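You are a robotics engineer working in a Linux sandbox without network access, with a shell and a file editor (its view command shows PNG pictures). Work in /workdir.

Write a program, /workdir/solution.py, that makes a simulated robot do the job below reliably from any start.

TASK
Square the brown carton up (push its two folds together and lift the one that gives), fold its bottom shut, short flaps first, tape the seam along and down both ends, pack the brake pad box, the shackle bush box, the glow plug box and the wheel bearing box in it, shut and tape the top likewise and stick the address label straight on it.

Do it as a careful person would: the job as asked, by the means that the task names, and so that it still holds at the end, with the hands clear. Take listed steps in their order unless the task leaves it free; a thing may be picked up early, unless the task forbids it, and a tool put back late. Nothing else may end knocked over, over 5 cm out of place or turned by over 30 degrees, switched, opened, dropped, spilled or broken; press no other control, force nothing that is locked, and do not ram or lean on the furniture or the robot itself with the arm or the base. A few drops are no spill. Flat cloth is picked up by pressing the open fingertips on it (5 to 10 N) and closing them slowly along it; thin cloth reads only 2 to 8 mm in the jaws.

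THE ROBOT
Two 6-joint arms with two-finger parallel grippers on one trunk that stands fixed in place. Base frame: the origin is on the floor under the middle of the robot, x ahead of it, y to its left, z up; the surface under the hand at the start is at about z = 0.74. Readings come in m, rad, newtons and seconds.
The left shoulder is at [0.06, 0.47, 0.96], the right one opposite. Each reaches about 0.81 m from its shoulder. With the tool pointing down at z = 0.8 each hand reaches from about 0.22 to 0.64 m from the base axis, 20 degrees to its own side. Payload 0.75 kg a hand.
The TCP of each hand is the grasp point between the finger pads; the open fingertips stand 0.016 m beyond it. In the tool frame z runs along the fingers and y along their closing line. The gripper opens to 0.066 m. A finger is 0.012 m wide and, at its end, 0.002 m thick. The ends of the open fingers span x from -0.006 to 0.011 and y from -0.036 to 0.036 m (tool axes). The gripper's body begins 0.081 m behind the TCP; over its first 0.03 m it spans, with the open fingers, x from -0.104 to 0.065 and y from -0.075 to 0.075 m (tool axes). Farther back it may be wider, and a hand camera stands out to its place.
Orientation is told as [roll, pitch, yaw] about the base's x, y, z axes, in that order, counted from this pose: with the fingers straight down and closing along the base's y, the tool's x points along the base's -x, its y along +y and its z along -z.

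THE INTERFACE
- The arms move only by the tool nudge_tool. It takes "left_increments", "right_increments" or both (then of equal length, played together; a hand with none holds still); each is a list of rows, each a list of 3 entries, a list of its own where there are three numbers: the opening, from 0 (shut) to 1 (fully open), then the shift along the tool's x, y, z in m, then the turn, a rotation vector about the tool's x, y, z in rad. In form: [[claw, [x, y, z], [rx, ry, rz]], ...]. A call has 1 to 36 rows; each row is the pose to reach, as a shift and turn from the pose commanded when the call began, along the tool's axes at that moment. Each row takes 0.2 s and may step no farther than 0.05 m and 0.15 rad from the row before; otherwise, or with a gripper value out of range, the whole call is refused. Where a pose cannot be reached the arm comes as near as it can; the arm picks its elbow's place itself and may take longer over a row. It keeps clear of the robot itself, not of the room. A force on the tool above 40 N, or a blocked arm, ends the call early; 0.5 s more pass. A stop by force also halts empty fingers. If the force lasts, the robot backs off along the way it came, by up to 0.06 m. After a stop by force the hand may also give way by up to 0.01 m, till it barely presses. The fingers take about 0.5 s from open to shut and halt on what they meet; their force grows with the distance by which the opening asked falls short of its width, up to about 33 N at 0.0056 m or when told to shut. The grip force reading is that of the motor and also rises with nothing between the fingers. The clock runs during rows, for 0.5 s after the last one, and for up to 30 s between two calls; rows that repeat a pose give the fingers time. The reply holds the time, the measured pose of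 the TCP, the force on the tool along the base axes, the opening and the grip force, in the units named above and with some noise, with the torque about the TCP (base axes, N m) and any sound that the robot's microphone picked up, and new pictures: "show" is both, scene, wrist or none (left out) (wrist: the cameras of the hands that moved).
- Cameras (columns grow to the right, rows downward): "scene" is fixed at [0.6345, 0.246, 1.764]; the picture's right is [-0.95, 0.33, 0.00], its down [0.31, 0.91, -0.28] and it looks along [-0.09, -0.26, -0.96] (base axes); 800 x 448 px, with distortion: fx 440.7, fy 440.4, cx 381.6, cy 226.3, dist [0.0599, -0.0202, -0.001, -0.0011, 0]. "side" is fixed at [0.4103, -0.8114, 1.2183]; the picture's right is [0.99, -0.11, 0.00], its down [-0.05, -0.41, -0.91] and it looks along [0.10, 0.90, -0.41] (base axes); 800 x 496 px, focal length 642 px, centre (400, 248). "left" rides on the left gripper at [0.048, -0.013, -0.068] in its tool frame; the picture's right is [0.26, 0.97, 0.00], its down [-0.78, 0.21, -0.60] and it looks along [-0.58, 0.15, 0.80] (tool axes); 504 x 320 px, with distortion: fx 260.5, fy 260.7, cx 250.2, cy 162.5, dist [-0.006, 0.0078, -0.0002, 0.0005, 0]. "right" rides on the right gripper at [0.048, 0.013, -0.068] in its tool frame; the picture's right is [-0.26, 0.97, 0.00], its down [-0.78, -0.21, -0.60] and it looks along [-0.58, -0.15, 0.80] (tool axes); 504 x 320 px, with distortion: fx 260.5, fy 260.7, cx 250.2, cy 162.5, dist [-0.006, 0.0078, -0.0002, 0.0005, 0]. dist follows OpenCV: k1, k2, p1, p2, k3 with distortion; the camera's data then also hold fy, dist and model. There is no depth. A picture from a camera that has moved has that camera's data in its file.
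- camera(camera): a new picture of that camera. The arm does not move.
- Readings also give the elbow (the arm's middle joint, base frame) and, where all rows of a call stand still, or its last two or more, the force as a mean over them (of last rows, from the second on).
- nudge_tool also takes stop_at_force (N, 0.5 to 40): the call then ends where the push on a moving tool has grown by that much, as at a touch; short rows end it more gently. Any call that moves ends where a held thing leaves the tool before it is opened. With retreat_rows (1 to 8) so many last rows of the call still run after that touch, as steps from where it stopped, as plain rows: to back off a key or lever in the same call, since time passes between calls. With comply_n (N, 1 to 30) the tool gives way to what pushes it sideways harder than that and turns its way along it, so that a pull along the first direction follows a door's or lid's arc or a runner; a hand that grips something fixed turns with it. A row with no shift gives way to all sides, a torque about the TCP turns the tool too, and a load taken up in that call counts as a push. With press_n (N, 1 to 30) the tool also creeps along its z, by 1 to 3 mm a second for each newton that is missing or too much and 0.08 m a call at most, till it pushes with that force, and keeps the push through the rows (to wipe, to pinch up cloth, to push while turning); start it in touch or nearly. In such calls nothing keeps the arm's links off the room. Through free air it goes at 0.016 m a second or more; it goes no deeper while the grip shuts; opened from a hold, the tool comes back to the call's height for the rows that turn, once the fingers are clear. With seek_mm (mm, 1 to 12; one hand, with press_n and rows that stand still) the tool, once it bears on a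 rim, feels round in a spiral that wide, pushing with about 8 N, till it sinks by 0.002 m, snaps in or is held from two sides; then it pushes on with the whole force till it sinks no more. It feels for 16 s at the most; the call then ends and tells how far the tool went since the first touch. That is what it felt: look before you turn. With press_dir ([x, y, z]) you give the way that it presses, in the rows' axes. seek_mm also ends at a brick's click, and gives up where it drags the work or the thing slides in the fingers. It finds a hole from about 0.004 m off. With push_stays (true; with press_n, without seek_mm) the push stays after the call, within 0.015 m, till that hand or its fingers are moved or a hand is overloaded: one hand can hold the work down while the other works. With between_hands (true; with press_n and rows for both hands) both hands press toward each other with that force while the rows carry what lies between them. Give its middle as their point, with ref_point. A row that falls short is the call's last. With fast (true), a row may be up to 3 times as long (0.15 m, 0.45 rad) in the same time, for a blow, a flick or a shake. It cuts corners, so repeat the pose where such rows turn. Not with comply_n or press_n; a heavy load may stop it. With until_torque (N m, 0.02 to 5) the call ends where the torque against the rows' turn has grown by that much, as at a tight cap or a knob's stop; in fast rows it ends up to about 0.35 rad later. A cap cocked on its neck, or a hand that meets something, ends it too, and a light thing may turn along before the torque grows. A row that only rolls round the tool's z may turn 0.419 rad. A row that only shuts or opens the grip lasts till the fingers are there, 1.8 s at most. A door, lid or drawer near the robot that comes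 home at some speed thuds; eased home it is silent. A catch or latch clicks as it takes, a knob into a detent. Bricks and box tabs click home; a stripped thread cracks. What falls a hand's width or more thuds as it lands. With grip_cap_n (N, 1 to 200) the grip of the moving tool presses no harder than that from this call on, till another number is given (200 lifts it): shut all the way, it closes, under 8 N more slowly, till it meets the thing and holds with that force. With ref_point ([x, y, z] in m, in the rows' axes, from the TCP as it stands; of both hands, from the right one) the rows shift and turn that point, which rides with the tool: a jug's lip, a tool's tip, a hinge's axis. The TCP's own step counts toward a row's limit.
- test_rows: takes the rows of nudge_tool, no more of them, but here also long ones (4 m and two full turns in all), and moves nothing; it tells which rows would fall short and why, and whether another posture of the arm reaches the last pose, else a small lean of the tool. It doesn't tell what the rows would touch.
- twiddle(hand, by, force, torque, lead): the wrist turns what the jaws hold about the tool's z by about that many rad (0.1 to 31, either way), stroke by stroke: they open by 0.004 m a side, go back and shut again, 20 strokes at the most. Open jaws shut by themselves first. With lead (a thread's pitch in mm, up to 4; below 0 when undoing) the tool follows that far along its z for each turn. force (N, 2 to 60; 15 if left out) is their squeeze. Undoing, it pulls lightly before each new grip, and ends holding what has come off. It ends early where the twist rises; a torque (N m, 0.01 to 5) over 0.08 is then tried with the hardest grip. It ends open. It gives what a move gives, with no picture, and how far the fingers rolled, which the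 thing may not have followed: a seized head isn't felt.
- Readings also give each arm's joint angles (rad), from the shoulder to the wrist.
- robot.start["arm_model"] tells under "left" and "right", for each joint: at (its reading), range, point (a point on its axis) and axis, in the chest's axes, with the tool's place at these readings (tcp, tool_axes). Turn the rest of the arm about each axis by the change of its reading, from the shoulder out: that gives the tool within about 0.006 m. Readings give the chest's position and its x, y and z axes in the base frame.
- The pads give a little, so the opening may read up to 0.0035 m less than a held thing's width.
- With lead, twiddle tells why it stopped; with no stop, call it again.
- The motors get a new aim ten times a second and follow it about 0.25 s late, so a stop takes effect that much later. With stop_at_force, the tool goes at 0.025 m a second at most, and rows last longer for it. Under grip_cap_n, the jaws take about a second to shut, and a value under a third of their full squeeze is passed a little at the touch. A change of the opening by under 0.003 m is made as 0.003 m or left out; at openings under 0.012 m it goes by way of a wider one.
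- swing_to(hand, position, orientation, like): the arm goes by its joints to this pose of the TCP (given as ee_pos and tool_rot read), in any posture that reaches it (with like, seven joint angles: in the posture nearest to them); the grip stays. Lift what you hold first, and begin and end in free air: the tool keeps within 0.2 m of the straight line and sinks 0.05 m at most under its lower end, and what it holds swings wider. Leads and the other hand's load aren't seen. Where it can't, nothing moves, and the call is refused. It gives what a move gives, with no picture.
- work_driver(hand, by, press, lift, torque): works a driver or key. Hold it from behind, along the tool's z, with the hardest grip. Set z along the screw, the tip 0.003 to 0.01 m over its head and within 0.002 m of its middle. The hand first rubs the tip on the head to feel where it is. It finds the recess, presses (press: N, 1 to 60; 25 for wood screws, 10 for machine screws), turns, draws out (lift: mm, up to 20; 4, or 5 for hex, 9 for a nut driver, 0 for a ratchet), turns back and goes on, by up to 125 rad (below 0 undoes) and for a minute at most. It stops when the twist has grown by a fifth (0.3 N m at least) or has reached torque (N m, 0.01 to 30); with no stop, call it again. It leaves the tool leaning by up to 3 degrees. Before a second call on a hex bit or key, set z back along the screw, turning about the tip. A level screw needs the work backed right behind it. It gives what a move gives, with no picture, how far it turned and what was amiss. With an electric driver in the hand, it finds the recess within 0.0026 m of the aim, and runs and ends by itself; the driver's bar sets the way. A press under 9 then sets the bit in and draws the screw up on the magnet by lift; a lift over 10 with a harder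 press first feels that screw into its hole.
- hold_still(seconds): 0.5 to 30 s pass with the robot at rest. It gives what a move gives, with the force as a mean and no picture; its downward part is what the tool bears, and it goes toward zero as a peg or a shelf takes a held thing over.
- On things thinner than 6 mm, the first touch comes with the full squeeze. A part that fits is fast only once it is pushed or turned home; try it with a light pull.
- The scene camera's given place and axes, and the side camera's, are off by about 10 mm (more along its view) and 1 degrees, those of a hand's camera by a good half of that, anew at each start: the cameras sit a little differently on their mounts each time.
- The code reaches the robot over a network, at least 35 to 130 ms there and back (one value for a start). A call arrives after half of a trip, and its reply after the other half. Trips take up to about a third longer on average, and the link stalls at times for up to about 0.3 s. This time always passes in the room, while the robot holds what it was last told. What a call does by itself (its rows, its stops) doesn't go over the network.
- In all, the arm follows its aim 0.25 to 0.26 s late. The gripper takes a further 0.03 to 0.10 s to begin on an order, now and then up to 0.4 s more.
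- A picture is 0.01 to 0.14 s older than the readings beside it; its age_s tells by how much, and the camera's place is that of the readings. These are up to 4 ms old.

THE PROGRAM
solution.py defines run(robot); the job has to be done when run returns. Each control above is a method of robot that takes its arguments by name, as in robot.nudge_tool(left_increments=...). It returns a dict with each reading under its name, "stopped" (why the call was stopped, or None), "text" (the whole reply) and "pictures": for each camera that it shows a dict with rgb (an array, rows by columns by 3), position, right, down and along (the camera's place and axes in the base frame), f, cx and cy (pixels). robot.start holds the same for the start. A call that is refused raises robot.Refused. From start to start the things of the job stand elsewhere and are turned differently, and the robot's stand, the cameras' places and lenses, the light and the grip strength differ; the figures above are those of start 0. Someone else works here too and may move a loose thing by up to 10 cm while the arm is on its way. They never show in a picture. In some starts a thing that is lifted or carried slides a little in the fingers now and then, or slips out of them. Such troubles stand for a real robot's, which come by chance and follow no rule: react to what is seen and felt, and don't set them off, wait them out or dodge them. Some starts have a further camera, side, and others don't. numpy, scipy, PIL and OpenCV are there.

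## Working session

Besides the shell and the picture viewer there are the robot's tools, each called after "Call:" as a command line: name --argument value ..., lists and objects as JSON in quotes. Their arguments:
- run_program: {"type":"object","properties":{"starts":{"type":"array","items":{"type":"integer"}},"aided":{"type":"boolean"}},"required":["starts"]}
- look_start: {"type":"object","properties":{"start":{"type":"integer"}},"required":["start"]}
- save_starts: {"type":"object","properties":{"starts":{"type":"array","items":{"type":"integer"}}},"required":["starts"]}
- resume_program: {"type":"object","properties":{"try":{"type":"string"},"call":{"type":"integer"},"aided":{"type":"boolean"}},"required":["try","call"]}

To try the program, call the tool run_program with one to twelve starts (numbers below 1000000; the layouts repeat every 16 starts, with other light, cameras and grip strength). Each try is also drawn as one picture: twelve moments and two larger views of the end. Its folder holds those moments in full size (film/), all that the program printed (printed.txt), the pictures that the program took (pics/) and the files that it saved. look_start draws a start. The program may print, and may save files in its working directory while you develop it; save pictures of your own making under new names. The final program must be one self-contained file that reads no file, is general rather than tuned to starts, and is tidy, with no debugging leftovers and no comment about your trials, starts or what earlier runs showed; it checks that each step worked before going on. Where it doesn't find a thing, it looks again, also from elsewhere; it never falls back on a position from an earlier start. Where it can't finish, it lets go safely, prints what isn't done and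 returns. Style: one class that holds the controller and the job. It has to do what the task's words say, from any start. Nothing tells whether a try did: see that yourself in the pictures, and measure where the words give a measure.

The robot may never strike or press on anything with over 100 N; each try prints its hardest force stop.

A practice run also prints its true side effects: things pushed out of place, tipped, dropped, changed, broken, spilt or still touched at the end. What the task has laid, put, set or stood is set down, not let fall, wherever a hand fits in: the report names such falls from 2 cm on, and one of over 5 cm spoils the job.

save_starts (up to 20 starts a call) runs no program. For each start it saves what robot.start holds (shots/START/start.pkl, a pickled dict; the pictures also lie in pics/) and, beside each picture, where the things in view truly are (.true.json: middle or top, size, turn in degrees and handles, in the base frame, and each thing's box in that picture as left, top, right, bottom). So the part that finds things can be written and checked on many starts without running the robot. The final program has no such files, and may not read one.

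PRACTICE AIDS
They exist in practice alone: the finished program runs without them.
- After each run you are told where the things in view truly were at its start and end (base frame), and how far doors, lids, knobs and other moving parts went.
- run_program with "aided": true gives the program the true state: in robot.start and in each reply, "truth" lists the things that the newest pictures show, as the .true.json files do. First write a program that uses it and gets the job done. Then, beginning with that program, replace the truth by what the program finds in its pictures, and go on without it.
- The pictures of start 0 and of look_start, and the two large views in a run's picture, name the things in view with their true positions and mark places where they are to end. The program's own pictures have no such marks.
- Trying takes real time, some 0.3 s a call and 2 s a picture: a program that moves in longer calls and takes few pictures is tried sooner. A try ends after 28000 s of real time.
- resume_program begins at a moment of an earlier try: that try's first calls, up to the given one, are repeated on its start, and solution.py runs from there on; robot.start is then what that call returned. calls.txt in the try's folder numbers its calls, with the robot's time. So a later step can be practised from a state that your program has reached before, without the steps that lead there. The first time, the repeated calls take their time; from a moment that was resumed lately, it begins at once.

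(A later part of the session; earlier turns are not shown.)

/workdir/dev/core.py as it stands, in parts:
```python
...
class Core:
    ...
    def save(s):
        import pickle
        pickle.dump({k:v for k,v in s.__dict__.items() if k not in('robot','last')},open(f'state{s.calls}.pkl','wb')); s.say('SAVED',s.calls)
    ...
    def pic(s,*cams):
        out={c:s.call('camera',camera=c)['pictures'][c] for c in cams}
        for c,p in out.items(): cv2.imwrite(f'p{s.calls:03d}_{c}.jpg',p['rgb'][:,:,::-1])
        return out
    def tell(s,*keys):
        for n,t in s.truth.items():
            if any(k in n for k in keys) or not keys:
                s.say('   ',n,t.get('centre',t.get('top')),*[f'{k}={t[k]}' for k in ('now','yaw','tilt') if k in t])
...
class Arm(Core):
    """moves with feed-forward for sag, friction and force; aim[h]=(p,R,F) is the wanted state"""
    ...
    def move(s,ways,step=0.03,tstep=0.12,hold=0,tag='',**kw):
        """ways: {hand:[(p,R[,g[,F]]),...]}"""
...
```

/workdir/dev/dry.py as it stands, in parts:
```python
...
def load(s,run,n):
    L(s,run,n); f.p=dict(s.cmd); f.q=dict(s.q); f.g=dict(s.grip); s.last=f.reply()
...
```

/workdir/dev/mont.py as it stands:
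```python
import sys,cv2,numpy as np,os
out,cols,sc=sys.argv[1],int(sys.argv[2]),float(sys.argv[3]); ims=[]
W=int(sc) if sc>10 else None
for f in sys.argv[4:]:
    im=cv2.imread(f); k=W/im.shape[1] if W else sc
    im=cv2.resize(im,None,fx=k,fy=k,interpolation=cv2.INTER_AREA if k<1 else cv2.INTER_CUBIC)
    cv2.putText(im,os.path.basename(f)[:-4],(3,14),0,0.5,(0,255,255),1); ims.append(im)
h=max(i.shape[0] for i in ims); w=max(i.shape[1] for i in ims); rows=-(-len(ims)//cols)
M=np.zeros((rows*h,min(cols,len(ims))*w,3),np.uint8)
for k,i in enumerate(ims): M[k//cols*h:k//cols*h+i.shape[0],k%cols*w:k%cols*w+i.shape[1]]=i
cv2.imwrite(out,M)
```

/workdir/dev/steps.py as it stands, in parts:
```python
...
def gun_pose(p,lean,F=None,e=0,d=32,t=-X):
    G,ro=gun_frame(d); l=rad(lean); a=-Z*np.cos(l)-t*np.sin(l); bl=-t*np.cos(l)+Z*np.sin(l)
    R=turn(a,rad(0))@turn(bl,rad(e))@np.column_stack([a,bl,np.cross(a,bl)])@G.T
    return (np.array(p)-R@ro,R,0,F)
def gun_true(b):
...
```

```bash
cd /workdir; cat dev/steps.py
```

```text
from core import *
T=np.array([0.005,0,0.016])
def tip(b,h,T=T): p,R=b.pose(h); return p+R@T
def open_up(b,LF,u,v):
    LF=LF-0.01*v; RF=LF-0.37*u; b.grip={h:0 for h in HANDS}; T=np.array([0.0095,0,0.016])
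    def do(*ps,step=0.01,hold=2,pic=False):
        w={'left':[],'right':[]}
        for l,r,F,dn,dr,tl,tr in ps:
            RL=tool_axes(-Z*np.cos(rad(tl))-u*np.sin(rad(tl)),-v); RR=tool_axes(-Z*np.cos(rad(tr))+u*np.sin(rad(tr)),v)
            d=unit(l-r); w['left'].append((*lean('left',l-RL@T,RL,-F*u-dn*Z),0)); w['right'].append((*lean('right',r-RR@T,RR,F*d-dr*Z),0))
        b.follow(w,step=step,hold=hold)
        if pic: b.pic('side'); b.angles()
    do((LF+0.01*u+0.08*Z,RF-0.01*u+0.08*Z,0,0,0,10,-4),step=0.04,hold=0)
    do((LF+0.01*u-0.002*Z,RF-0.01*u-0.004*Z,0,3,3,10,-4))
    hl=tip(b,'left',T)[2]-0.74; hr=tip(b,'right',T)[2]-0.74
    do((LF+(hl-0.002)*Z,RF+(hr-0.001)*Z,7,6,2,10,-4))
    l0=tip(b,'left',T); r0=tip(b,'right',T); b.say(np.round(l0-LF,4),np.round(r0-RF,4))
    def arc(th,F,tl=10,tr=0,sh=0): return (l0-0.001*Z-sh*u,r0-sh*u+0.15*(u*(1-np.cos(rad(th)))+Z*(np.sin(rad(th))-0.035)),F,4,0,tl,tr)
    do(arc(12,10,10,-4),arc(12,21,10,-4),arc(12,21,10,-2),arc(12,21,10,0),arc(12,21,10,2),arc(12,21,10,4),arc(12,15,10,-2),pic=True)
    if b.theta()<4: return None
    do(arc(22,10,10,-3),arc(30,7,10,-3),arc(40,5,10,-3),arc(48,3,10,-3),pic=True)
    return do,arc
def squeeze_pose(h,c,u,w,tau=35,g=1.0):
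    s=1 if h=='left' else -1
    z=-s*u*np.cos(rad(tau))-w*np.sin(rad(tau)); R=tool_axes(z,np.cross(z,-w))
    return c-R@np.array([0,0,0.016]),R,g

def tilted(u,t,y): return tool_axes(-Z*np.cos(rad(t))+u*np.sin(rad(t)),y)
def square(b,LF,u,v,look):
    T=np.array([0.0095,0,0.016]); RF=LF-0.37*u; b.grip={h:0 for h in HANDS}
    e=lambda th:-u*np.cos(rad(th))+Z*np.sin(rad(th))
    def L(p,F,t=10): R=tilted(u,-t,-v); return (p-R@T,R,0,F)
    def Rr(p,F,t=-4): R=tilted(u,t,v); return (p-R@T,R,0,F)
    b.move({'left':[L(LF+0.012*u+0.08*Z,0*Z)],'right':[Rr(RF-0.012*u+0.08*Z,0*Z)]},step=0.04)
    b.move({'left':[L(LF+0.012*u,-5*Z)],'right':[Rr(RF-0.012*u,-5*Z)]},step=0.015,hold=1)
    hl=tip(b,'left',T)[2]-0.74; hr=tip(b,'right',T)[2]-0.74
    b.move({'left':[L(LF+hl*Z,-6*u-6*Z)],'right':[Rr(RF+hr*Z,6*u-2*Z)]},step=0.01,hold=1)
    l0=tip(b,'left',T); r0=tip(b,'right',T); b.say(np.round(l0-LF,4),np.round(r0-RF,4))
    def arc(th,F,tl=10,tr=0,out=0):
        r=r0+0.15*(u+e(th)-0.035*Z)-out*u
        return L(l0,-F*u-6*Z,tl),Rr(r,F*unit(l0-r),tr)
    def do(*w,step=0.012,**k): b.move({'left':[x[0] for x in w],'right':[x[1] for x in w]},step=step,hold=1,**k)
    do(arc(12,10,10,-4),arc(12,21,10,-4),arc(12,21,10,-2),arc(12,21,10,0),arc(12,21,10,2),arc(12,21,10,4),arc(12,15,10,-2)); look()
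    do(arc(22,8,10,-3),arc(30,5,10,-3),arc(40,3,12,-3),arc(50,2,15,-3),arc(58,2,20,-3)); look()
    b.l0,b.r0=l0,r0; b.save()
def diamond(b,u0,v0,look,top=125,wait=10,goal=(0.47,-0.20)):
    T=np.array([0.0095,0,0.016]); l0,r0=b.l0,b.r0
    def do(*w,step=0.012,**k): b.move({'left':[x[0] for x in w],'right':[x[1] for x in w]},step=step,hold=1,**k)
    B0=r0+0.15*u0; B0[2]=0.74; span=(l0-B0)@u0; B1=np.array([*goal,0.74]); a0=np.arctan2(u0[0],u0[1])
    def at(th,F,k,out=0):
        u=np.array([np.sin(a0*(1-k)),np.cos(a0*(1-k)),0]); v=np.cross(u,Z); B=B0+(B1-B0)*k
        ps=rad(np.interp(th,[58,70,85,100,115,150],[0,6,18,30,40,55])); t=rad(th)-ps
        l=B+span*(u*np.cos(ps)+Z*np.sin(ps))+(l0[2]-0.74)*Z; r=B+0.15*(-u*np.cos(t)+Z*(np.sin(t)-0.045))-out*u
        RL=tilted(u,-np.interp(th,[58,120,145],[20,30,38]),-v); RR=tilted(u,np.interp(th,[58,120,145],[-3,4,14]),v); d=unit(l-r)
        return (l-RL@T,RL,0,-F*d-(3 if th<60 else 0)*Z),(r-RR@T,RR,0,F*d)
    do(*[at(t,2,k) for t,k in ((58,0),(70,0.1),(85,0.3),(100,0.6))]); look()
    do(*[at(t,2,k) for t,k in ((112,0.8),(125,1),(top,1))]); look()
    for k in range(wait): b.call('hold_still',seconds=30)
    do(*[at(t,0,1) for t in (125,112,100,90)]); look()
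    l,r=at(90,0,1); u=Y
    do(((l[0]-0.05*Z+0.02*u,l[1],0,0*Z),(r[0]-0.015*u,r[1],0,0*Z)),((l[0]-0.05*Z+0.05*u,l[1],0,0*Z),(r[0]-0.05*u,r[1],0,0*Z))); look(); b.save()

def diamond2(b,u0,v0,look,top=148,wait=8,goal=(0.44,-0.065)):
    T=np.array([0.0095,0,0.016]); l0,r0=b.l0,b.r0
    def do(*w,step=0.012,**k): b.move({'left':[x[0] for x in w],'right':[x[1] for x in w]},step=step,hold=1,**k)
    B0=r0+0.15*u0; B0[2]=0.74; span=(l0-B0)@u0; B1=np.array([*goal,0.74]); a0=np.arctan2(u0[0],u0[1])
    def at(th,ps,tl,tr,F,k,out=0,dn=0):
        u=np.array([np.sin(a0*(1-k)),np.cos(a0*(1-k)),0]); v=np.cross(u,Z); B=B0+(B1-B0)*k
        t=rad(th-ps); ps=rad(ps)
        l=B+span*(u*np.cos(ps)+Z*np.sin(ps))+(l0[2]-0.74)*Z+out*u; r=B+0.15*(-u*np.cos(t)+Z*(np.sin(t)-0.045))-out*u
        RL=tilted(u,-tl,-v); RR=tilted(u,tr,v); d=unit(l-r)
        return (l-RL@T,RL,0,-F*d-dn*Z),(r-RR@T,RR,0,F*d)
    do(at(58,0,20,-3,2,0,dn=3),at(70,6,22,-2,2,0.05),at(85,18,24,0,2,0.15),at(100,30,27,2,2,0.3)); look()
    do(at(115,42,30,8,2,0.5),at(135,58,34,20,2,0.75)); look()
    do(at(top,68,38,28,2,0.9)); look()
    b.call('hold_still',seconds=wait)
    do(at(130,66,38,24,0,1),at(110,65,38,20,0,1),at(96,66,38,15,0,1)); look()
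    do(at(92,74,38,12,0,1),at(91,82,38,10,0,1),at(90,86,38,10,0,1)); look()
    do(at(90,86,38,10,0,1,0.02)); look(); b.save()
def wall_pose(h,c,M,tau,half=0.077,F=0,g=1.0,roll=1):
    """M: columns (closing line, wall normal to the left, lean direction); roll=1 camera on the lean side"""
    s=1 if h=='left' else -1; n=s*M[:,1]; w=M[:,2]; t=rad(tau)
    z=-n*np.cos(t)-w*np.sin(t); x=roll*(w*np.cos(t)-n*np.sin(t)); R=np.column_stack([x,np.cross(z,x),z])
    T=np.array([0.00475,0,0.016])
    return c+n*(half+0.00475*abs(np.sin(t)))-R@T,R,g,-F*n
def start_way(b,h,way):
    q=branches(h,way)[0]
    if q[0]<0.1: b.say('  poor way',h,np.round(q[2:5],2))
    b.swing(h,way[0][0],way[0][1],like=q[1])
def flip90(b,c,yaw,goal,look,F=7):
    def at(h,c,az,half=0.077,F=F,yaw=0): return wall_pose(h,np.array(c),Rz(yaw)@Ry(rad(az if h=='right' else 0)),25,half,F,float(h=='right'),roll=-1)
    g=np.array([*goal,0.92]); W={}
    for h in HANDS:
        W[h]=[at(h,c+0.1*Z,-60,0.11,0,yaw),at(h,c,-60,0.11,0,yaw),at(h,c,-60,0.082,0,yaw),at(h,c,-60,yaw=yaw),
              at(h,c+0.02*Z,-60,yaw=yaw),at(h,g,-60),at(h,g,-15),at(h,g,30),at(h,[*goal,0.875],30),at(h,[*goal,0.862],30),at(h,[*goal,0.862],30,0.079,0),at(h,[*goal,0.866],30,0.11,0)]
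        start_way(b,h,W[h])
    def do(i,j,**k): b.move({h:W[h][i:j] for h in HANDS},**k)
    do(1,3); do(3,4,step=0.005,hold=2); look(); do(4,6,step=0.015); look(); do(6,9,step=0.015,tstep=0.08); look(); do(9,12,step=0.008); look()
def stand_way(c0,goal,shift=0,pitch=15):
    """tube lying on a long wall, middle c0, to standing with the seam along x"""
    def at(a,psi,k,depth=0.025,g=0,dz=0):
        A=Rz(rad(psi))@Ry(rad(a)); c=np.array([*(c0[:2]+(np.array(goal)-c0[:2])*k),0.74+0.1255*np.sin(rad(a))+0.0765*np.cos(rad(a))+dz])
        z=Ry(rad(pitch))@X; R=tool_axes(z,np.cross(Y,z)); hinge=np.array([-0.0505,shift*(1-k),0.0755])
        return (c+A@(hinge-(0.075-depth+0.008)*z),A@R,g)
    return at
def pinch(H,out,ang,r=0.058,g=0,x=-X,F=None,lean=0):
    """tool on a flap with hinge point H; ang>0 folds inward; r is the TCP's distance from the hinge"""
    d=Z*np.cos(rad(ang))-out*np.sin(rad(ang)); z=-d; x=unit(x-z*(x@z)); R=np.column_stack([x,np.cross(z,x),z])@Ry(rad(lean))
    return (H+r*d,R,g,F)
TC=np.array([0.00475,0,0.016])
def push(H,out,ang,R,r=0.055,gap=0,F=0,g=0):
    d=Z*np.cos(rad(ang))-out*np.sin(rad(ang)); n=out*np.cos(rad(ang))+Z*np.sin(rad(ang))
    return (H+r*d+n*(0.002+gap+0.00475*abs(n@R[:,0])+0.002*abs(n@R[:,1]))-R@TC,R,g,-F*n)
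def back(w,d,g=None): return (w[0]-d*w[1][:,2],w[1],w[2] if g is None else g)
def leaning(side,fore,y=X):
    """tool whose body leans `side` degrees to +y and `fore` degrees to +x"""
    return tool_axes(-unit([np.tan(rad(fore)),np.tan(rad(side)),1]),y)
def diamond3(b,u0,v0,look,top=133,wait=8,goal=(0.46,-0.23)):
    T=np.array([0.0095,0,0.016]); l0,r0=b.l0,b.r0
    def do(*w,step=0.012,**k): b.move({'left':[x[0] for x in w],'right':[x[1] for x in w]},step=step,hold=1,**k)
    B0=r0+0.15*u0; B0[2]=0.74; span=(l0-B0)@u0; B1=np.array([*goal,0.74]); a0=np.arctan2(u0[0],u0[1])
    def at(th,ps,tl,tr,F,k,out=0,dn=0):
        u=np.array([np.sin(a0*(1-k)),np.cos(a0*(1-k)),0]); v=np.cross(u,Z); B=B0+(B1-B0)*k
        t=rad(th-ps); ps=rad(ps)
        l=B+span*(u*np.cos(ps)+Z*np.sin(ps))+(l0[2]-0.74)*Z; r=B+0.15*(-u*np.cos(t)+Z*(np.sin(t)-0.045))-out*u
        RL=tilted(u,-tl,-v); RR=tilted(u,tr,v); d=unit(l-r)
        return (l-RL@T,RL,0,-F*d-dn*Z),(r-RR@T,RR,0,F*d)
    do(at(58,0,20,-3,2,0,dn=3),at(70,6,22,-2,2,0.1),at(85,18,24,0,2,0.3),at(100,30,27,2,2,0.6)); look()
    do(at(115,40,30,5,2,0.85),at(top,48,35,10,2,1)); look()
    b.call('hold_still',seconds=wait)
    do(at(120,38,30,6,1,1),at(110,22,26,2,1,1),at(105,8,24,0,1,1),at(102,0,24,0,0,1)); look()
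    do(at(102,0,24,0,0,1,0.05),step=0.008); look()
    l,r=at(102,0,24,0,0,1,0.06)
    do(((l[0]+0.015*Y,*l[1:]),r),((l[0]+0.03*Y+0.12*Z,*l[1:]),(r[0]+0.08*Z,*r[1:])),step=0.03); look(); b.save()
def stand(b,c0,goal,look):
    h='right'
    def at(a,k,depth=0.025,g=0,dz=0,pitch=0):
        A=Ry(rad(a)); c=np.array([*(c0[:2]+(np.array(goal)-c0[:2])*k),0.74+0.1255*np.sin(rad(a))+0.0765*np.cos(rad(a))+dz])
        z=Ry(rad(pitch))@X; R=tool_axes(z,np.cross(Y,z)); hinge=np.array([-0.0505,0,0.0755])
        return (c+A@(hinge-0.05*X-(0.008-depth+0.025)*z),A@R,g)
    up=lambda w,d:(w[0]+d*Z,*w[1:])
    pre=[up(at(0,0,-0.03,1,pitch=15),0.06),up(at(0,0,-0.03,1,pitch=15),-0.012),at(0,0,0.025,1,pitch=15)]
    way=[at(15,0.15,dz=0.012),at(30,0.35,dz=0.012),at(45,0.55,dz=0.012),at(60,0.75,dz=0.012),at(75,0.9,dz=0.012),at(90,1,dz=0.008),at(90,1,dz=-0.002)]
    start_way(b,h,pre+way)
    b.move({h:pre[1:]},step=0.02); b.move({h:[at(0,0,0.025,0,pitch=15)]},hold=3); look()
    b.move({h:way},step=0.02,tstep=0.08,hold=1); look()
    b.to(h,g=0.5,hold=2); b.to(h,b.aim[h][0]+0.045*Z); look(); b.save()
def cat(*ws): return {h:[w[h] for w in ws] for h in HANDS}
def centre(b):
    t=b.truth
    if 'back wall' in t: return (np.array(t['brown carton']['centre'])+t['back wall']['centre'])/2
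    return (np.array(t['left wall']['centre'])+t['right wall']['centre'])/2
def fold_pair(b,c,half,look,stages,lean=47,F=4,r=0.055):
    R={'left':leaning(lean,0,-X),'right':leaning(-lean,0,X)}; S={'left':Y,'right':-Y}
    def at(a,r=r,gap=0,F=F): return {h:push(c+half*S[h],S[h],a,R[h],r,gap,F) for h in HANDS}
    W=cat(at(0,0.11,0.06,0),at(0,r,0.02,0),at(0),at(50),at(90))
    for h in HANDS: b.to(h,g=0); start_way(b,h,W[h])
    b.move(cat(at(0,r,0.02,0))); b.save()
    for angs in stages:
        b.move(cat(*[at(a) for a in angs]),step=0.012,hold=1); look()
        if b.last['stopped']: break
    b.save(); return at
def quarter(b,c,goal,look):
    h='right'
    def at(k,dz=0,g=0):
        A=Rz(rad(-90*k)); cc=np.array([*(c[:2]+(np.array(goal)-c[:2])*k),0.916+dz])
        return pinch(cc+A@X*0.077,A@X,0,g=g,x=-A@Y)
    W=[at(0,0.05,0.7),at(0,0,0.7),at(0),at(0,0.008),at(0.33,0.008),at(0.66,0.008),at(1,0.008),at(1,-0.002)]
    b.to(h,g=0.7); start_way(b,h,W); b.move({h:W[1:2]}); b.move({h:W[2:3]},hold=3); b.move({h:W[3:]},step=0.02,tstep=0.08,hold=1)
    b.to(h,g=0.5,hold=2); b.to(h,b.aim[h][0]+0.045*Z); look(); b.save()
def quarter(b,c,goal,look):
    h='right'
    def at(k,dz=0,g=0):
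        A=Rz(rad(90*k)); cc=np.array([*(c[:2]+(np.array(goal)-c[:2])*k),0.916+dz])
        return pinch(cc-A@X*0.077,-A@X,0,g=g,x=A@Y)
    W=[at(0,0.05,0.7),at(0,0,0.7),at(0),at(0,0.008),at(0.33,0.008),at(0.66,0.008),at(1,0.008),at(1,-0.002)]
    b.say([np.round(x[2:5],2) for x in branches(h,W)])
    b.to(h,g=0.7); start_way(b,h,W); b.move({h:W[1:2]}); b.move({h:W[2:3]},hold=3); b.move({h:W[3:]},step=0.02,tstep=0.08,hold=1)
    b.to(h,g=0.5,hold=2); b.to(h,b.aim[h][0]+0.045*Z); look(); b.save()
def straddle(b,h,H,out,look,lean=15,tilt=-12,depth=0.032):
    def at(off,z,g,l=0):
        R=turn(np.cross(Z,out),rad(l))@Ry(rad(tilt))@DOWN
        return (H-off*out+z*Z-R@TC,R,g)
    W=[at(0.008,0.08,1,lean),at(0.012,0.02,1,lean/2),at(0.012,-depth,1)]
    b.to(h,g=1); start_way(b,h,W); b.move({h:W[1:]},step=0.015)
    b.move({h:[at(0.033*g-0.003,-depth,g) for g in (0.7,0.5,0.33)]},hold=2); look()
    b.move({h:[at(0.025,-depth,0.9),at(0.02,0.02,0.9,lean/2),at(0.01,0.08,0.9,lean)]}); look()
def straddle(b,h,H,out,look,lean=15,tilt=-12,depth=0.032,shut=0.1):
    def at(off,z,g,l=0):
        R=turn(np.cross(Z,out),rad(l))@Ry(rad(tilt))@DOWN
        return (H-off*out+z*Z-R@TC,R,g)
    W=[at(0.008,0.08,1,lean),at(0.012,0.02,1,lean/2),at(0.012,-depth,1)]
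    b.to(h,g=1); start_way(b,h,W); b.move({h:W[1:]},step=0.015)
    for k in range(3):
        r=b.move({h:[at(0.033*g-0.003,-depth,g) for g in (0.7,0.5,0.3,shut) if g==shut or g<b.last[h+'_opening']/0.066]},hold=2)
        if not r['stopped']: break
    look(); b.say(b.last[h+'_gripper_force'])
    b.move({h:[at(0.025,-depth,0.9),at(0.02,0.02,0.9,lean/2),at(0.01,0.08,0.9,lean)]}); look()
def gun_frame(d=32):
    d=rad(d); gx=-X*np.cos(d)+Z*np.sin(d); G=np.column_stack([gx,Y,np.cross(gx,Y)]); return G,G@[0.192,-0.033,0.013]
def gun_pose(p,lean,F=None,e=0,d=32,t=-X):
    G,ro=gun_frame(d); l=rad(lean); a=-Z*np.cos(l)-t*np.sin(l); bl=-t*np.cos(l)+Z*np.sin(l)
    R=turn(a,rad(0))@turn(bl,rad(e))@np.column_stack([a,bl,np.cross(a,bl)])@G.T
    return (np.array(p)-R@ro,R,0,F)
def gun_true(b):
    t=b.truth.get('red tape gun')
    if not t: return
    c=np.array(t['centre']); hp=np.array(t['handles'][0]); d=unit(c-hp); p,R=b.pose('right'); best=None
    for a in np.arange(-60,60,0.25):
        gy=-unit(R[:,1]-d*(R[:,1]@d)); gz=turn(d,rad(a))@np.cross(d,gy); e=abs(np.degrees(np.arccos(gz[2]))-t['tilt'])+0.15*abs(a)
        if best is None or e<best[0]: best=(e,gz)
    gz=best[1]; gx=turn(gz,-np.arctan2(0.018,0.093))@d; gy=np.cross(gz,gx); ro=hp+0.235*gx-0.033*gy
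    b.say('    roller',np.round(ro,3),'gz',np.round(gz,2),'lean %.0f'%np.degrees(np.arctan2(gx[0],-gx[2])),'in tool',np.round(R.T@(ro-p),3),'gx',np.round(R.T@gx,2)); return ro
def gun_frame(d=45):
    d=rad(d); gx=X*np.cos(d)+Z*np.sin(d); G=np.column_stack([gx,-Y,np.cross(gx,-Y)]); return G,G@[0.192,-0.033,0.0]
```

```bash
cd /workdir; cat dev/dry.py dev/show.sh; cat runs/076_start12/log.txt | tail -40; cat > solution.py <<'E'
import sys; sys.path.insert(0,'/workdir/dev')
from steps import *
def run(robot):
    b=Arm(robot); b.load('076',143)
    def look(*c): b.pic(*(c or ('side',))); gun_true(b); b.tell('tape ')
    P=lambda x,z,l,F=0*Z:gun_pose([x,-0.108-(x-0.41)*0.035,z],l,F,d=55)
    def do(*w,step=0.008,**k): b.move({'right':list(w)},step=step,tstep=0.06,hold=1,**k)
    do(P(0.29,0.936,45,-3*Z-3*X),P(0.265,0.936,48,-3*X)); look('side')
    do(P(0.262,0.92,50,-2*X),P(0.268,0.905,52,-2*Z)); look('side')
    do(P(0.282,0.90,52,4*X-2*Z)); look('side'); b.save()
    do(P(0.282,0.86,52,4*X-4*Z)); look('scene','side'); b.save()
E
python3 dev/dry.py
```

```text
import sys,os,runpy,pickle,glob; sys.path.insert(0,'/workdir/dev')
from core import *
import core
class Fake:
    class Refused(Exception): pass
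    def __init__(s):
        s.start=pickle.load(open('/workdir/shots/12/start.pkl','rb')); s.start['truth']=[]
        s.p={h:(np.array(s.start[h+'_ee_pos']),DOWN) for h in HANDS}; s.q={h:q6(s.start[h+'_joint angles']) for h in HANDS}; s.g={h:1 for h in HANDS}; s.t=0
    def reply(s):
        r={'clock':s.t,'stopped':None,'text':'','pictures':{}}
        for h in HANDS:
            r.update({h+'_ee_pos':s.p[h][0],h+'_tool_rot':R2rpy(s.p[h][1]),h+'_ft_force':[0,0,0],h+'_opening':0.066*s.g[h],h+'_gripper_force':0,h+'_joint angles':np.insert(s.q[h],2,0),h+'_wrist_torque':[0,0,0]})
        return r
    def put(s,h,p,R,tag):
        S=ik_all(h,p,R); s.p[h]=(p,R)
        if not S: print('  REACH',tag,h,np.round(p,3)); return
        q=min(S,key=lambda x:np.abs(x-s.q[h]).sum())
        if margin(q)<0.03 or (tag!='swing' and np.abs(q-s.q[h]).max()>0.6): print('  LIMIT/JUMP',tag,h,np.round(p,3),np.round(q,2))
        s.q[h]=q
    def nudge_tool(s,**k):
        for h in HANDS:
            p0,R0=s.p[h]
            for g,d,r in k.get(h+'_increments',[]): s.g[h]=g; s.put(h,p0+R0@d,R0@Rot.from_rotvec(r).as_matrix(),'row')
        s.t+=0.5+0.2*max(len(k.get(h+'_increments',[])) for h in HANDS); return s.reply()
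    def swing_to(s,hand,position,orientation,like=None):
        if like is not None: s.q[hand]=q6(like)
        s.put(hand,np.array(position),rpy2R(orientation),'swing'); s.t+=1.5; return s.reply()
    def hold_still(s,seconds): s.t+=seconds; return s.reply()
    def camera(s,camera): r=s.reply(); return r
f=Fake(); L=Core.load
def load(s,run,n):
    L(s,run,n); f.p=dict(s.cmd); f.q=dict(s.q); f.g=dict(s.grip); s.last=f.reply()
Core.load=load; Core.pic=lambda s,*c:{}; Core.save=lambda s:None; Core.angles=lambda s:None; Core.tell=lambda s,*k:None
Core.say=lambda s,*a: print(*a) if 'UNREACH' in str(a[0]) or 'poor' in str(a[0]) or len(sys.argv)>1 else None
os.makedirs('/tmp/dry',exist_ok=True); os.chdir('/tmp/dry')
runpy.run_path('/workdir/solution.py')['run'](f); print('dry ok',round(f.t))
#!/bin/bash
# show.sh [cols width]: log and montage of the last run
D=$(ls -d /workdir/runs/* | tail -1); awk '!(/UNREACH/ && p){print} {p=/UNREACH/}' $D/log.txt | cut -c1-${W:-200} | grep -v "${V:-^XXX}"; rm -f /workdir/v/m.png; python3 /workdir/dev/mont.py /workdir/v/m.png ${1:-3} ${2:-520} $D/p[0-9]*.jpg
124 t179  r:[0.552,-0.111,1.062] e[-2,2,0] F[-11,-6,-7] o0.022
    roller [ 0.54  -0.117  0.864] gz [-0.06 -1.   -0.02] lean 5 in tool [0.117 0.04  0.156] gx [0.56 0.05 0.82]
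    red tape gun [0.578, -0.122, 1.01] yaw=8.0 tilt=91
126 t180  r:[0.542,-0.111,1.059] e[-1,1,-4] F[18,5,-2] o0.022
    roller [ 0.53  -0.117  0.86 ] gz [-0.06 -1.   -0.02] lean 5 in tool [0.118 0.033 0.157] gx [0.56 0.01 0.83]
    red tape gun [0.568, -0.122, 1.005] yaw=7.0 tilt=91
128 t182  r:[0.522,-0.108,1.117] e[-4,5,4] F[10,5,-1] o0.022
    roller [ 0.531 -0.111  0.917] gz [-0.03 -1.   -0.03] lean 11 in tool [0.119 0.031 0.157] gx [0.56 0.   0.83]
    red tape gun [0.553, -0.117, 1.066] yaw=8.0 tilt=92
130 t186  r:[0.45,-0.104,1.131] e[-9,6,5] F[6,2,7] o0.022 heard: rip
    roller [ 0.463 -0.108  0.931] gz [-0.05 -1.   -0.03] lean 13 in tool [0.119 0.038 0.157] gx [0.57 0.04 0.82]
    red tape gun [0.482, -0.114, 1.08] yaw=7.0 tilt=92
SAVED 133
134 t188  r:[0.455,-0.104,1.131] e[-6,7,5] F[-5,-2,6] o0.022
135 t189  l:[0.37,-0.098,0.961] e[0,0,-1] F[4,-10,0] o0.000
136 t190  l:[0.371,-0.01,0.961] e[2,-2,-2] F[3,-7,0] o0.000
137 t193 swing q[0.76,0.52,1.4,0.97,0.77,-1.39] l:[0.41,-0.021,0.965] e[0,-1,0] F[-3,3,1] o0.000
138 t195  l:[0.411,-0.04,0.933] e[1,0,-2] F[4,-2,16] o0.000
139 t199  r:[0.337,-0.103,1.132] e[-8,4,8] F[4,2,8] o0.021 heard: rip, rip, rip
    roller [ 0.357 -0.107  0.93 ] gz [-0.05 -1.   -0.03] lean 15 in tool [0.121 0.046 0.155] gx [0.58 0.07 0.81]
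    red tape gun [0.371, -0.113, 1.08] yaw=5.0 tilt=92
141 t204  r:[0.189,-0.102,1.106] e[-7,3,9] F[3,2,10] o0.023 heard: rip, rip
    roller [ 0.302 -0.117  0.929] gz [-0.05 -1.   -0.02] lean 43 in tool [0.137 0.033 0.156] gx [ 0.62 -0.02  0.78]
    red tape gun [0.243, -0.116, 1.068] yaw=-2.0 tilt=91
SAVED 143
144 t208  r:[0.159,-0.097,1.027] e[8,7,17] F[-1,3,16] o0.033
    roller [ 0.342 -0.173  0.933] gz [-0.08 -0.9   0.42] lean 72 in tool [ 0.183 -0.012  0.119] gx [ 0.75 -0.22  0.63]
    red tape gun [0.228, -0.123, 1.019] yaw=-13.0 tilt=65
SAVED 146
dry ok 7
```

Call:
resume_program --try "076_start12" --call 143 --aided true

```text
start 12: the program ran to its end; ended at 212 s after 9 calls; force stops 0; side effects: tape gun is still touched; carton back bottom is still touched; picture: runs/077_start12/film.png
truly, at the start (base frame, m): brown carton middle [0.455, -0.025, 0.742], turned -90.0 degrees; brake pad box middle [0.33, 0.177, 0.759], turned -94.0 degrees; brown carton inside top [0.41, -0.025, 0.818], turned -90.0 degrees; shackle bush box middle [0.678, 0.224, 0.76], turned 68.0 degrees; glow plug box middle [0.415, 0.177, 0.752], turned -91.0 degrees; wheel bearing box middle [0.542, 0.268, 0.751], turned 94.0 degrees; address label middle [0.39, 0.317, 0.815], turned -90.0 degrees; brown carton front bottom flap middle [0.366, -0.025, 0.742], turned to 0.0 degrees (shut 90.0, open 0.0); brown carton left bottom flap middle [0.37, 0.01, 0.748], turned to 0.0 degrees (shut 90.0, open 0.0); brown carton back bottom flap middle [0.366, -0.175, 0.751], turned to 0.0 degrees (shut 90.0, open 0.0); brown carton left wall middle [0.455, 0.01, 0.748], turned to 2.0 degrees (shut 90.0, open 0.0); brown carton back wall middle [0.455,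 -0.175, 0.751], turned to 178.0 degrees (shut 90.0, open 0.0); brown carton right bottom flap middle [0.37, -0.21, 0.744], turned to -0.0 degrees (shut 90.0, open 0.0); brown carton right wall middle [0.455, -0.21, 0.744], turned to 2.0 degrees (shut 90.0, open 0.0); brown carton left top flap middle [0.54, 0.01, 0.748], turned to 0.0 degrees (shut 90.0, open 0.0); brown carton front top flap middle [0.544, -0.025, 0.742], turned to 0.0 degrees (shut 90.0, open 0.0)
truly, at the end (base frame, m): brown carton middle [0.402, -0.188, 0.866], turned -2.0 degrees; brake pad box middle [0.33, 0.177, 0.759], turned -94.0 degrees; brown carton inside top [0.404, -0.111, 0.911], turned -2.0 degrees; shackle bush box middle [0.678, 0.224, 0.76], turned 68.0 degrees; glow plug box middle [0.415, 0.177, 0.752], turned -91.0 degrees; wheel bearing box middle [0.542, 0.268, 0.751], turned 94.0 degrees; address label middle [0.39, 0.317, 0.815], turned -90.0 degrees; brown carton back bottom flap middle [0.412, -0.073, 0.917], turned to 90.4 degrees (shut 90.0, open 0.0); brown carton back wall middle [0.413, -0.034, 0.866], turned to 92.6 degrees (shut 90.0, open 0.0); red tape gun middle [0.211, -0.127, 0.962], turned -7.0 degrees; brown carton right bottom flap middle [0.481, -0.112, 0.911], turned to 93.1 degrees (shut 90.0, open 0.0); brown carton left bottom flap middle [0.333, -0.11, 0.908], turned to 97.6 degrees (shut 90.0, open 0.0); brown carton front bottom flap middle [0.403, -0.149, 0.917], turned to 90.5 degrees (shut 90.0, open 0.0); brown carton right wall middle [0.519, -0.114, 0.866], turned to 87.4 degrees (shut 90.0, open 0.0); brown carton left wall middle [0.296, -0.107, 0.866], turned to 87.4 degrees (shut 90.0, open 0.0); brown carton back top flap middle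 [0.413, -0.035, 0.778], turned to 0.8 degrees (shut 90.0, open 0.0)
truly, parts that move: brown carton front bottom flap turns from 90 (shut) to 0 (open) degrees: 0 at the start, 0 to 90.5 on the way, 90.5 at the end; brown carton left bottom flap turns from 90 (shut) to 0 (open) degrees: 0 at the start, 0 to 97.6 on the way, 97.6 at the end; brown carton back bottom flap turns from 90 (shut) to 0 (open) degrees: 0 at the start, 0 to 90.4 on the way, 90.4 at the end; brown carton left wall turns from 90 (shut) to 0 (open) degrees: 2 at the start, 2 to 87.4 on the way, 87.4 at the end; brown carton back wall turns from 90 (shut) to 0 (open) degrees: 178 at the start, 92.6 to 178 on the way, 92.6 at the end; brown carton right bottom flap turns from 90 (shut) to 0 (open) degrees: -0 at the start, -0 to 93.2 on the way, 93.1 at the end; brown carton right wall turns from 90 (shut) to 0 (open) degrees: 2 at the start, 2 to 87.4 on the way, 87.4 at the end; brown carton left top flap turns from 90 (shut) to 0 (open) degrees: 0 at the start, 0 to 0 on the way, -0 at the end
```

```bash
cd /workdir; bash dev/show.sh 3 530
```

```text
144 t207  r:[0.139,-0.1,1.088] e[-5,2,-1] F[2,1,0] o0.022
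    roller [ 0.246 -0.127  0.903] gz [-0.08 -1.    0.02] lean 40 in tool [0.14  0.061 0.151] gx [0.63 0.12 0.77]
    red tape gun [0.194, -0.12, 1.044] yaw=-6.0 tilt=89
146 t209  r:[0.136,-0.103,1.047] e[-1,0,-2] F[1,0,-2] o0.022
    roller [ 0.257 -0.135  0.871] gz [-0.09 -1.    0.04] lean 44 in tool [0.143 0.062 0.15 ] gx [0.64 0.12 0.76]
    red tape gun [0.195, -0.125, 1.008] yaw=-7.0 tilt=88
148 t210  r:[0.154,-0.104,1.042] e[2,-1,-3] F[-5,3,-4] o0.022
    roller [ 0.277 -0.138  0.868] gz [-0.1  -0.99  0.04] lean 45 in tool [0.142 0.062 0.15 ] gx [0.63 0.12 0.76]
    red tape gun [0.213, -0.127, 1.003] yaw=-8.0 tilt=88
SAVED 149
150 t212  r:[0.151,-0.104,1.001] e[0,0,-3] F[-6,0,2] o0.022
    roller [ 0.273 -0.137  0.825] gz [-0.09 -1.    0.04] lean 44 in tool [0.144 0.062 0.149] gx [0.64 0.13 0.76]
    red tape gun [0.211, -0.127, 0.962] yaw=-7.0 tilt=88
SAVED 152
```

View /workdir/v/m.png

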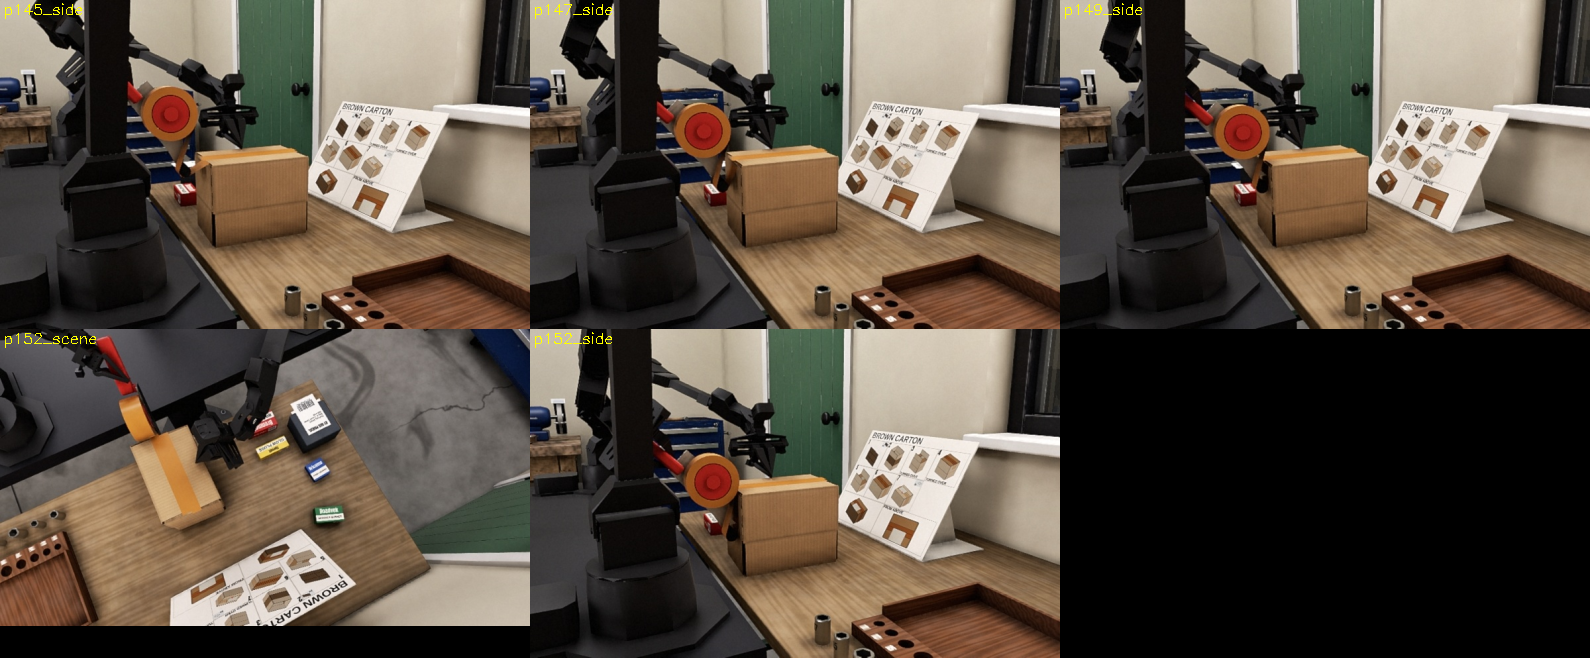

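```bash
cd /workdir; cat > solution.py <<'E'
import sys; sys.path.insert(0,'/workdir/dev')
from steps import *
def run(robot):
    b=Arm(robot); b.load('076',143); off=np.array([-0.012,0.02,0.028])*[0,1,1]
    def look(*c): b.pic(*(c or ('side',))); r=gun_true(b); return r
    P=lambda x,z,l,F=0*Z:gun_pose(off+[x,-0.108-(x-0.41)*0.035,z],l,F,d=55)
    def do(*w,step=0.008,**k): b.move({'right':list(w)},step=step,tstep=0.06,hold=1,**k)
    do(P(0.29,0.92,45,-3*Z-3*X),P(0.28,0.93,50,-3*X)); look('side')
    do(P(0.28,0.91,54,-2*Z)); look('side')
    do(P(0.286,0.90,56,4*X-2*Z)); look('side'); b.save()
    do(P(0.286,0.86,56,5*X-4*Z)); look('side'); b.save()
    do(P(0.286,0.86,44,5*X-4*Z)); look('side')
    do(P(0.286,0.86,36,5*X-4*Z)); look('side')
    do(P(0.286,0.86,28,5*X-4*Z)); look('side'); b.save()
    do(P(0.25,0.86,28,0*Z),P(0.24,0.92,28,0*Z)); look('scene','side'); b.save()
E
python3 dev/dry.py
```

```text
dry ok 15
```

Call:
resume_program --try "076_start12" --call 143 --aided true

```text
start 12: the program ran to its end; ended at 221 s after 17 calls; force stops 0; side effects: tape gun is still touched; carton back bottom is still touched; picture: runs/078_start12/film.png
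truly, at the start (base frame, m): brown carton middle [0.455, -0.025, 0.742], turned -90.0 degrees; brake pad box middle [0.33, 0.177, 0.759], turned -94.0 degrees; brown carton inside top [0.41, -0.025, 0.818], turned -90.0 degrees; shackle bush box middle [0.678, 0.224, 0.76], turned 68.0 degrees; glow plug box middle [0.415, 0.177, 0.752], turned -91.0 degrees; wheel bearing box middle [0.542, 0.268, 0.751], turned 94.0 degrees; address label middle [0.39, 0.317, 0.815], turned -90.0 degrees; brown carton front bottom flap middle [0.366, -0.025, 0.742], turned to 0.0 degrees (shut 90.0, open 0.0); brown carton left bottom flap middle [0.37, 0.01, 0.748], turned to 0.0 degrees (shut 90.0, open 0.0); brown carton back bottom flap middle [0.366, -0.175, 0.751], turned to 0.0 degrees (shut 90.0, open 0.0); brown carton left wall middle [0.455, 0.01, 0.748], turned to 2.0 degrees (shut 90.0, open 0.0); brown carton back wall middle [0.455, -0.175, 0.751], turned to 178.0 degrees (shut 90.0, open 0.0); brown carton right bottom flap middle [0.37, -0.21, 0.744], turned to -0.0 degrees (shut 90.0, open 0.0); brown carton right wall middle [0.455, -0.21, 0.744], turned to 2.0 degrees (shut 90.0, open 0.0); brown carton left top flap middle [0.54, 0.01, 0.748], turned to 0.0 degrees (shut 90.0, open 0.0); brown carton front top flap middle [0.544, -0.025, 0.742], turned to 0.0 degrees (shut 90.0, open 0.0)
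truly, at the end (base frame, m): brown carton middle [0.402, -0.186, 0.866], turned -2.0 degrees; brake pad box middle [0.33, 0.177, 0.759], turned -94.0 degrees; brown carton inside top [0.404, -0.11, 0.911], turned -2.0 degrees; shackle bush box middle [0.678, 0.224, 0.76], turned 68.0 degrees; glow plug box middle [0.415, 0.177, 0.752], turned -91.0 degrees; wheel bearing box middle [0.542, 0.268, 0.751], turned 94.0 degrees; address label middle [0.39, 0.317, 0.815], turned -90.0 degrees; brown carton back bottom flap middle [0.412, -0.071, 0.917], turned to 90.4 degrees (shut 90.0, open 0.0); brown carton back wall middle [0.413, -0.033, 0.866], turned to 92.6 degrees (shut 90.0, open 0.0); red tape gun middle [0.216, -0.095, 1.08], turned -7.0 degrees; brown carton right bottom flap middle [0.481, -0.111, 0.911], turned to 93.1 degrees (shut 90.0, open 0.0); brown carton left bottom flap middle [0.333, -0.109, 0.908], turned to 97.6 degrees (shut 90.0, open 0.0); brown carton front bottom flap middle [0.403, -0.148, 0.917], turned to 90.5 degrees (shut 90.0, open 0.0); brown carton right wall middle [0.519, -0.113, 0.866], turned to 87.4 degrees (shut 90.0, open 0.0); brown carton left wall middle [0.295, -0.106, 0.866], turned to 87.4 degrees (shut 90.0, open 0.0); brown carton back top flap middle [0.413, -0.034, 0.778], turned to 1.6 degrees (shut 90.0, open 0.0)
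truly, parts that move: brown carton front bottom flap turns from 90 (shut) to 0 (open) degrees: 0 at the start, 0 to 90.5 on the way, 90.5 at the end; brown carton left bottom flap turns from 90 (shut) to 0 (open) degrees: 0 at the start, 0 to 97.6 on the way, 97.6 at the end; brown carton back bottom flap turns from 90 (shut) to 0 (open) degrees: 0 at the start, 0 to 90.4 on the way, 90.4 at the end; brown carton left wall turns from 90 (shut) to 0 (open) degrees: 2 at the start, 2 to 87.4 on the way, 87.4 at the end; brown carton back wall turns from 90 (shut) to 0 (open) degrees: 178 at the start, 92.6 to 178 on the way, 92.6 at the end; brown carton right bottom flap turns from 90 (shut) to 0 (open) degrees: -0 at the start, -0 to 93.1 on the way, 93.1 at the end; brown carton right wall turns from 90 (shut) to 0 (open) degrees: 2 at the start, 2 to 87.4 on the way, 87.4 at the end; brown carton left top flap turns from 90 (shut) to 0 (open) degrees: 0 at the start, 0 to 0 on the way, 0 at the end
```

```bash
cd /workdir; bash dev/show.sh 3 530; cat dev/crop.py; python3 dev/crop.py 400 'runs/078*/p*_side.jpg:300:240:110'
```

```text
144 t206  r:[0.148,-0.08,1.105] e[-6,3,-2] F[2,0,0] o0.022
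    roller [ 0.259 -0.103  0.924] gz [-0.08 -1.    0.  ] lean 41 in tool [0.137 0.062 0.152] gx [0.62 0.13 0.77]
146 t208  r:[0.142,-0.084,1.075] e[-2,0,-3] F[1,0,-2] o0.022
    roller [ 0.268 -0.113  0.902] gz [-0.09 -1.    0.02] lean 46 in tool [0.141 0.064 0.15 ] gx [0.63 0.13 0.77]
148 t210  r:[0.145,-0.085,1.062] e[0,-1,-1] F[-4,-1,-1] o0.022 heard: rip
    roller [ 0.278 -0.115  0.895] gz [-0.09 -1.    0.02] lean 48 in tool [0.141 0.063 0.151] gx [0.63 0.13 0.77]
SAVED 149
150 t212  r:[0.145,-0.085,1.018] e[-1,-2,-5] F[-5,-1,0] o0.022 heard: rip
    roller [ 0.277 -0.121  0.849] gz [-0.1  -0.99  0.04] lean 48 in tool [0.145 0.063 0.148] gx [0.64 0.13 0.76]
SAVED 151
152 t214  r:[0.18,-0.085,1.044] e[4,-1,-5] F[-3,1,-7] o0.022 heard: snap
    roller [ 0.276 -0.114  0.855] gz [-0.1  -0.99  0.03] lean 36 in tool [0.136 0.066 0.15 ] gx [0.62 0.15 0.77]
154 t216  r:[0.203,-0.085,1.06] e[3,-1,-3] F[-5,1,-5] o0.022
    roller [ 0.273 -0.109  0.864] gz [-0.07 -1.    0.03] lean 29 in tool [0.131 0.063 0.151] gx [0.61 0.14 0.78]
156 t217  r:[0.226,-0.084,1.071] e[1,0,-2] F[-7,-4,-3] o0.022
    roller [ 0.267 -0.101  0.87 ] gz [-0.07 -1.    0.02] lean 21 in tool [0.125 0.062 0.152] gx [0.6  0.14 0.79]
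SAVED 157
158 t221  r:[0.179,-0.081,1.132] e[0,1,-1] F[0,0,-8] o0.022
    roller [ 0.216 -0.098  0.929] gz [-0.08 -1.    0.02] lean 20 in tool [0.126 0.063 0.152] gx [0.6  0.15 0.79]
SAVED 160
import sys,cv2,numpy as np
# crop.py size file:x:y:halfwidth ...
S=int(sys.argv[1]); ims=[]
for a in sys.argv[2:]:
    f,x,y,r=a.split(':'); x,y,r=int(x),int(y),int(r); im=cv2.imread(__import__("glob").glob(f)[0])
    c=cv2.getRectSubPix(im,(2*r,2*r),(x,y)); c=cv2.resize(c,(S,S),interpolation=cv2.INTER_CUBIC); ims.append((255*(c/255.)**0.7).astype(np.uint8))
n=max(1,1600//S); ims+= [ims[0]*0]*(-len(ims)%n if len(ims)>n else 0)
cv2.imwrite('/workdir/v/m.png',np.vstack([np.hstack(ims[i:i+n]) for i in range(0,len(ims),n)]))
```

View /workdir/v/m.png

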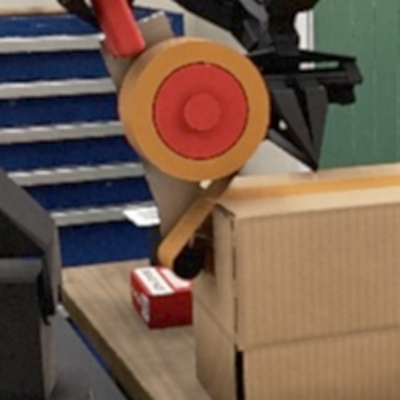

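```bash
cd /workdir; python3 dev/crop.py 400 runs/078*/p149_side.jpg:300:240:110 runs/078*/p151_side.jpg:300:240:110 'runs/078*/p153_side.jpg:300:240:110' 'runs/078*/p160_side.jpg:300:240:110' 'runs/078*/p159_scene.jpg:260:200:110' 2>&1 | tail -1; ls runs/078*/; python3 dev/crop.py 400 'runs/078*/p149_side.jpg:300:240:110' 'runs/078*/p151_side.jpg:300:240:110' 'runs/078*/p153_side.jpg:300:240:110' 'runs/078*/p160_side.jpg:300:240:110' 'runs/078*/p160_scene.jpg:260:200:110'
```

```text
IndexError: list index out of range
calls.txt
film
film.png
log.txt
p145_side.jpg
p147_side.jpg
p149_side.jpg
p151_side.jpg
p153_side.jpg
p155_side.jpg
p157_side.jpg
p160_scene.jpg
p160_side.jpg
pics
printed.txt
solution.py
state149.pkl
state151.pkl
state157.pkl
state160.pkl
```

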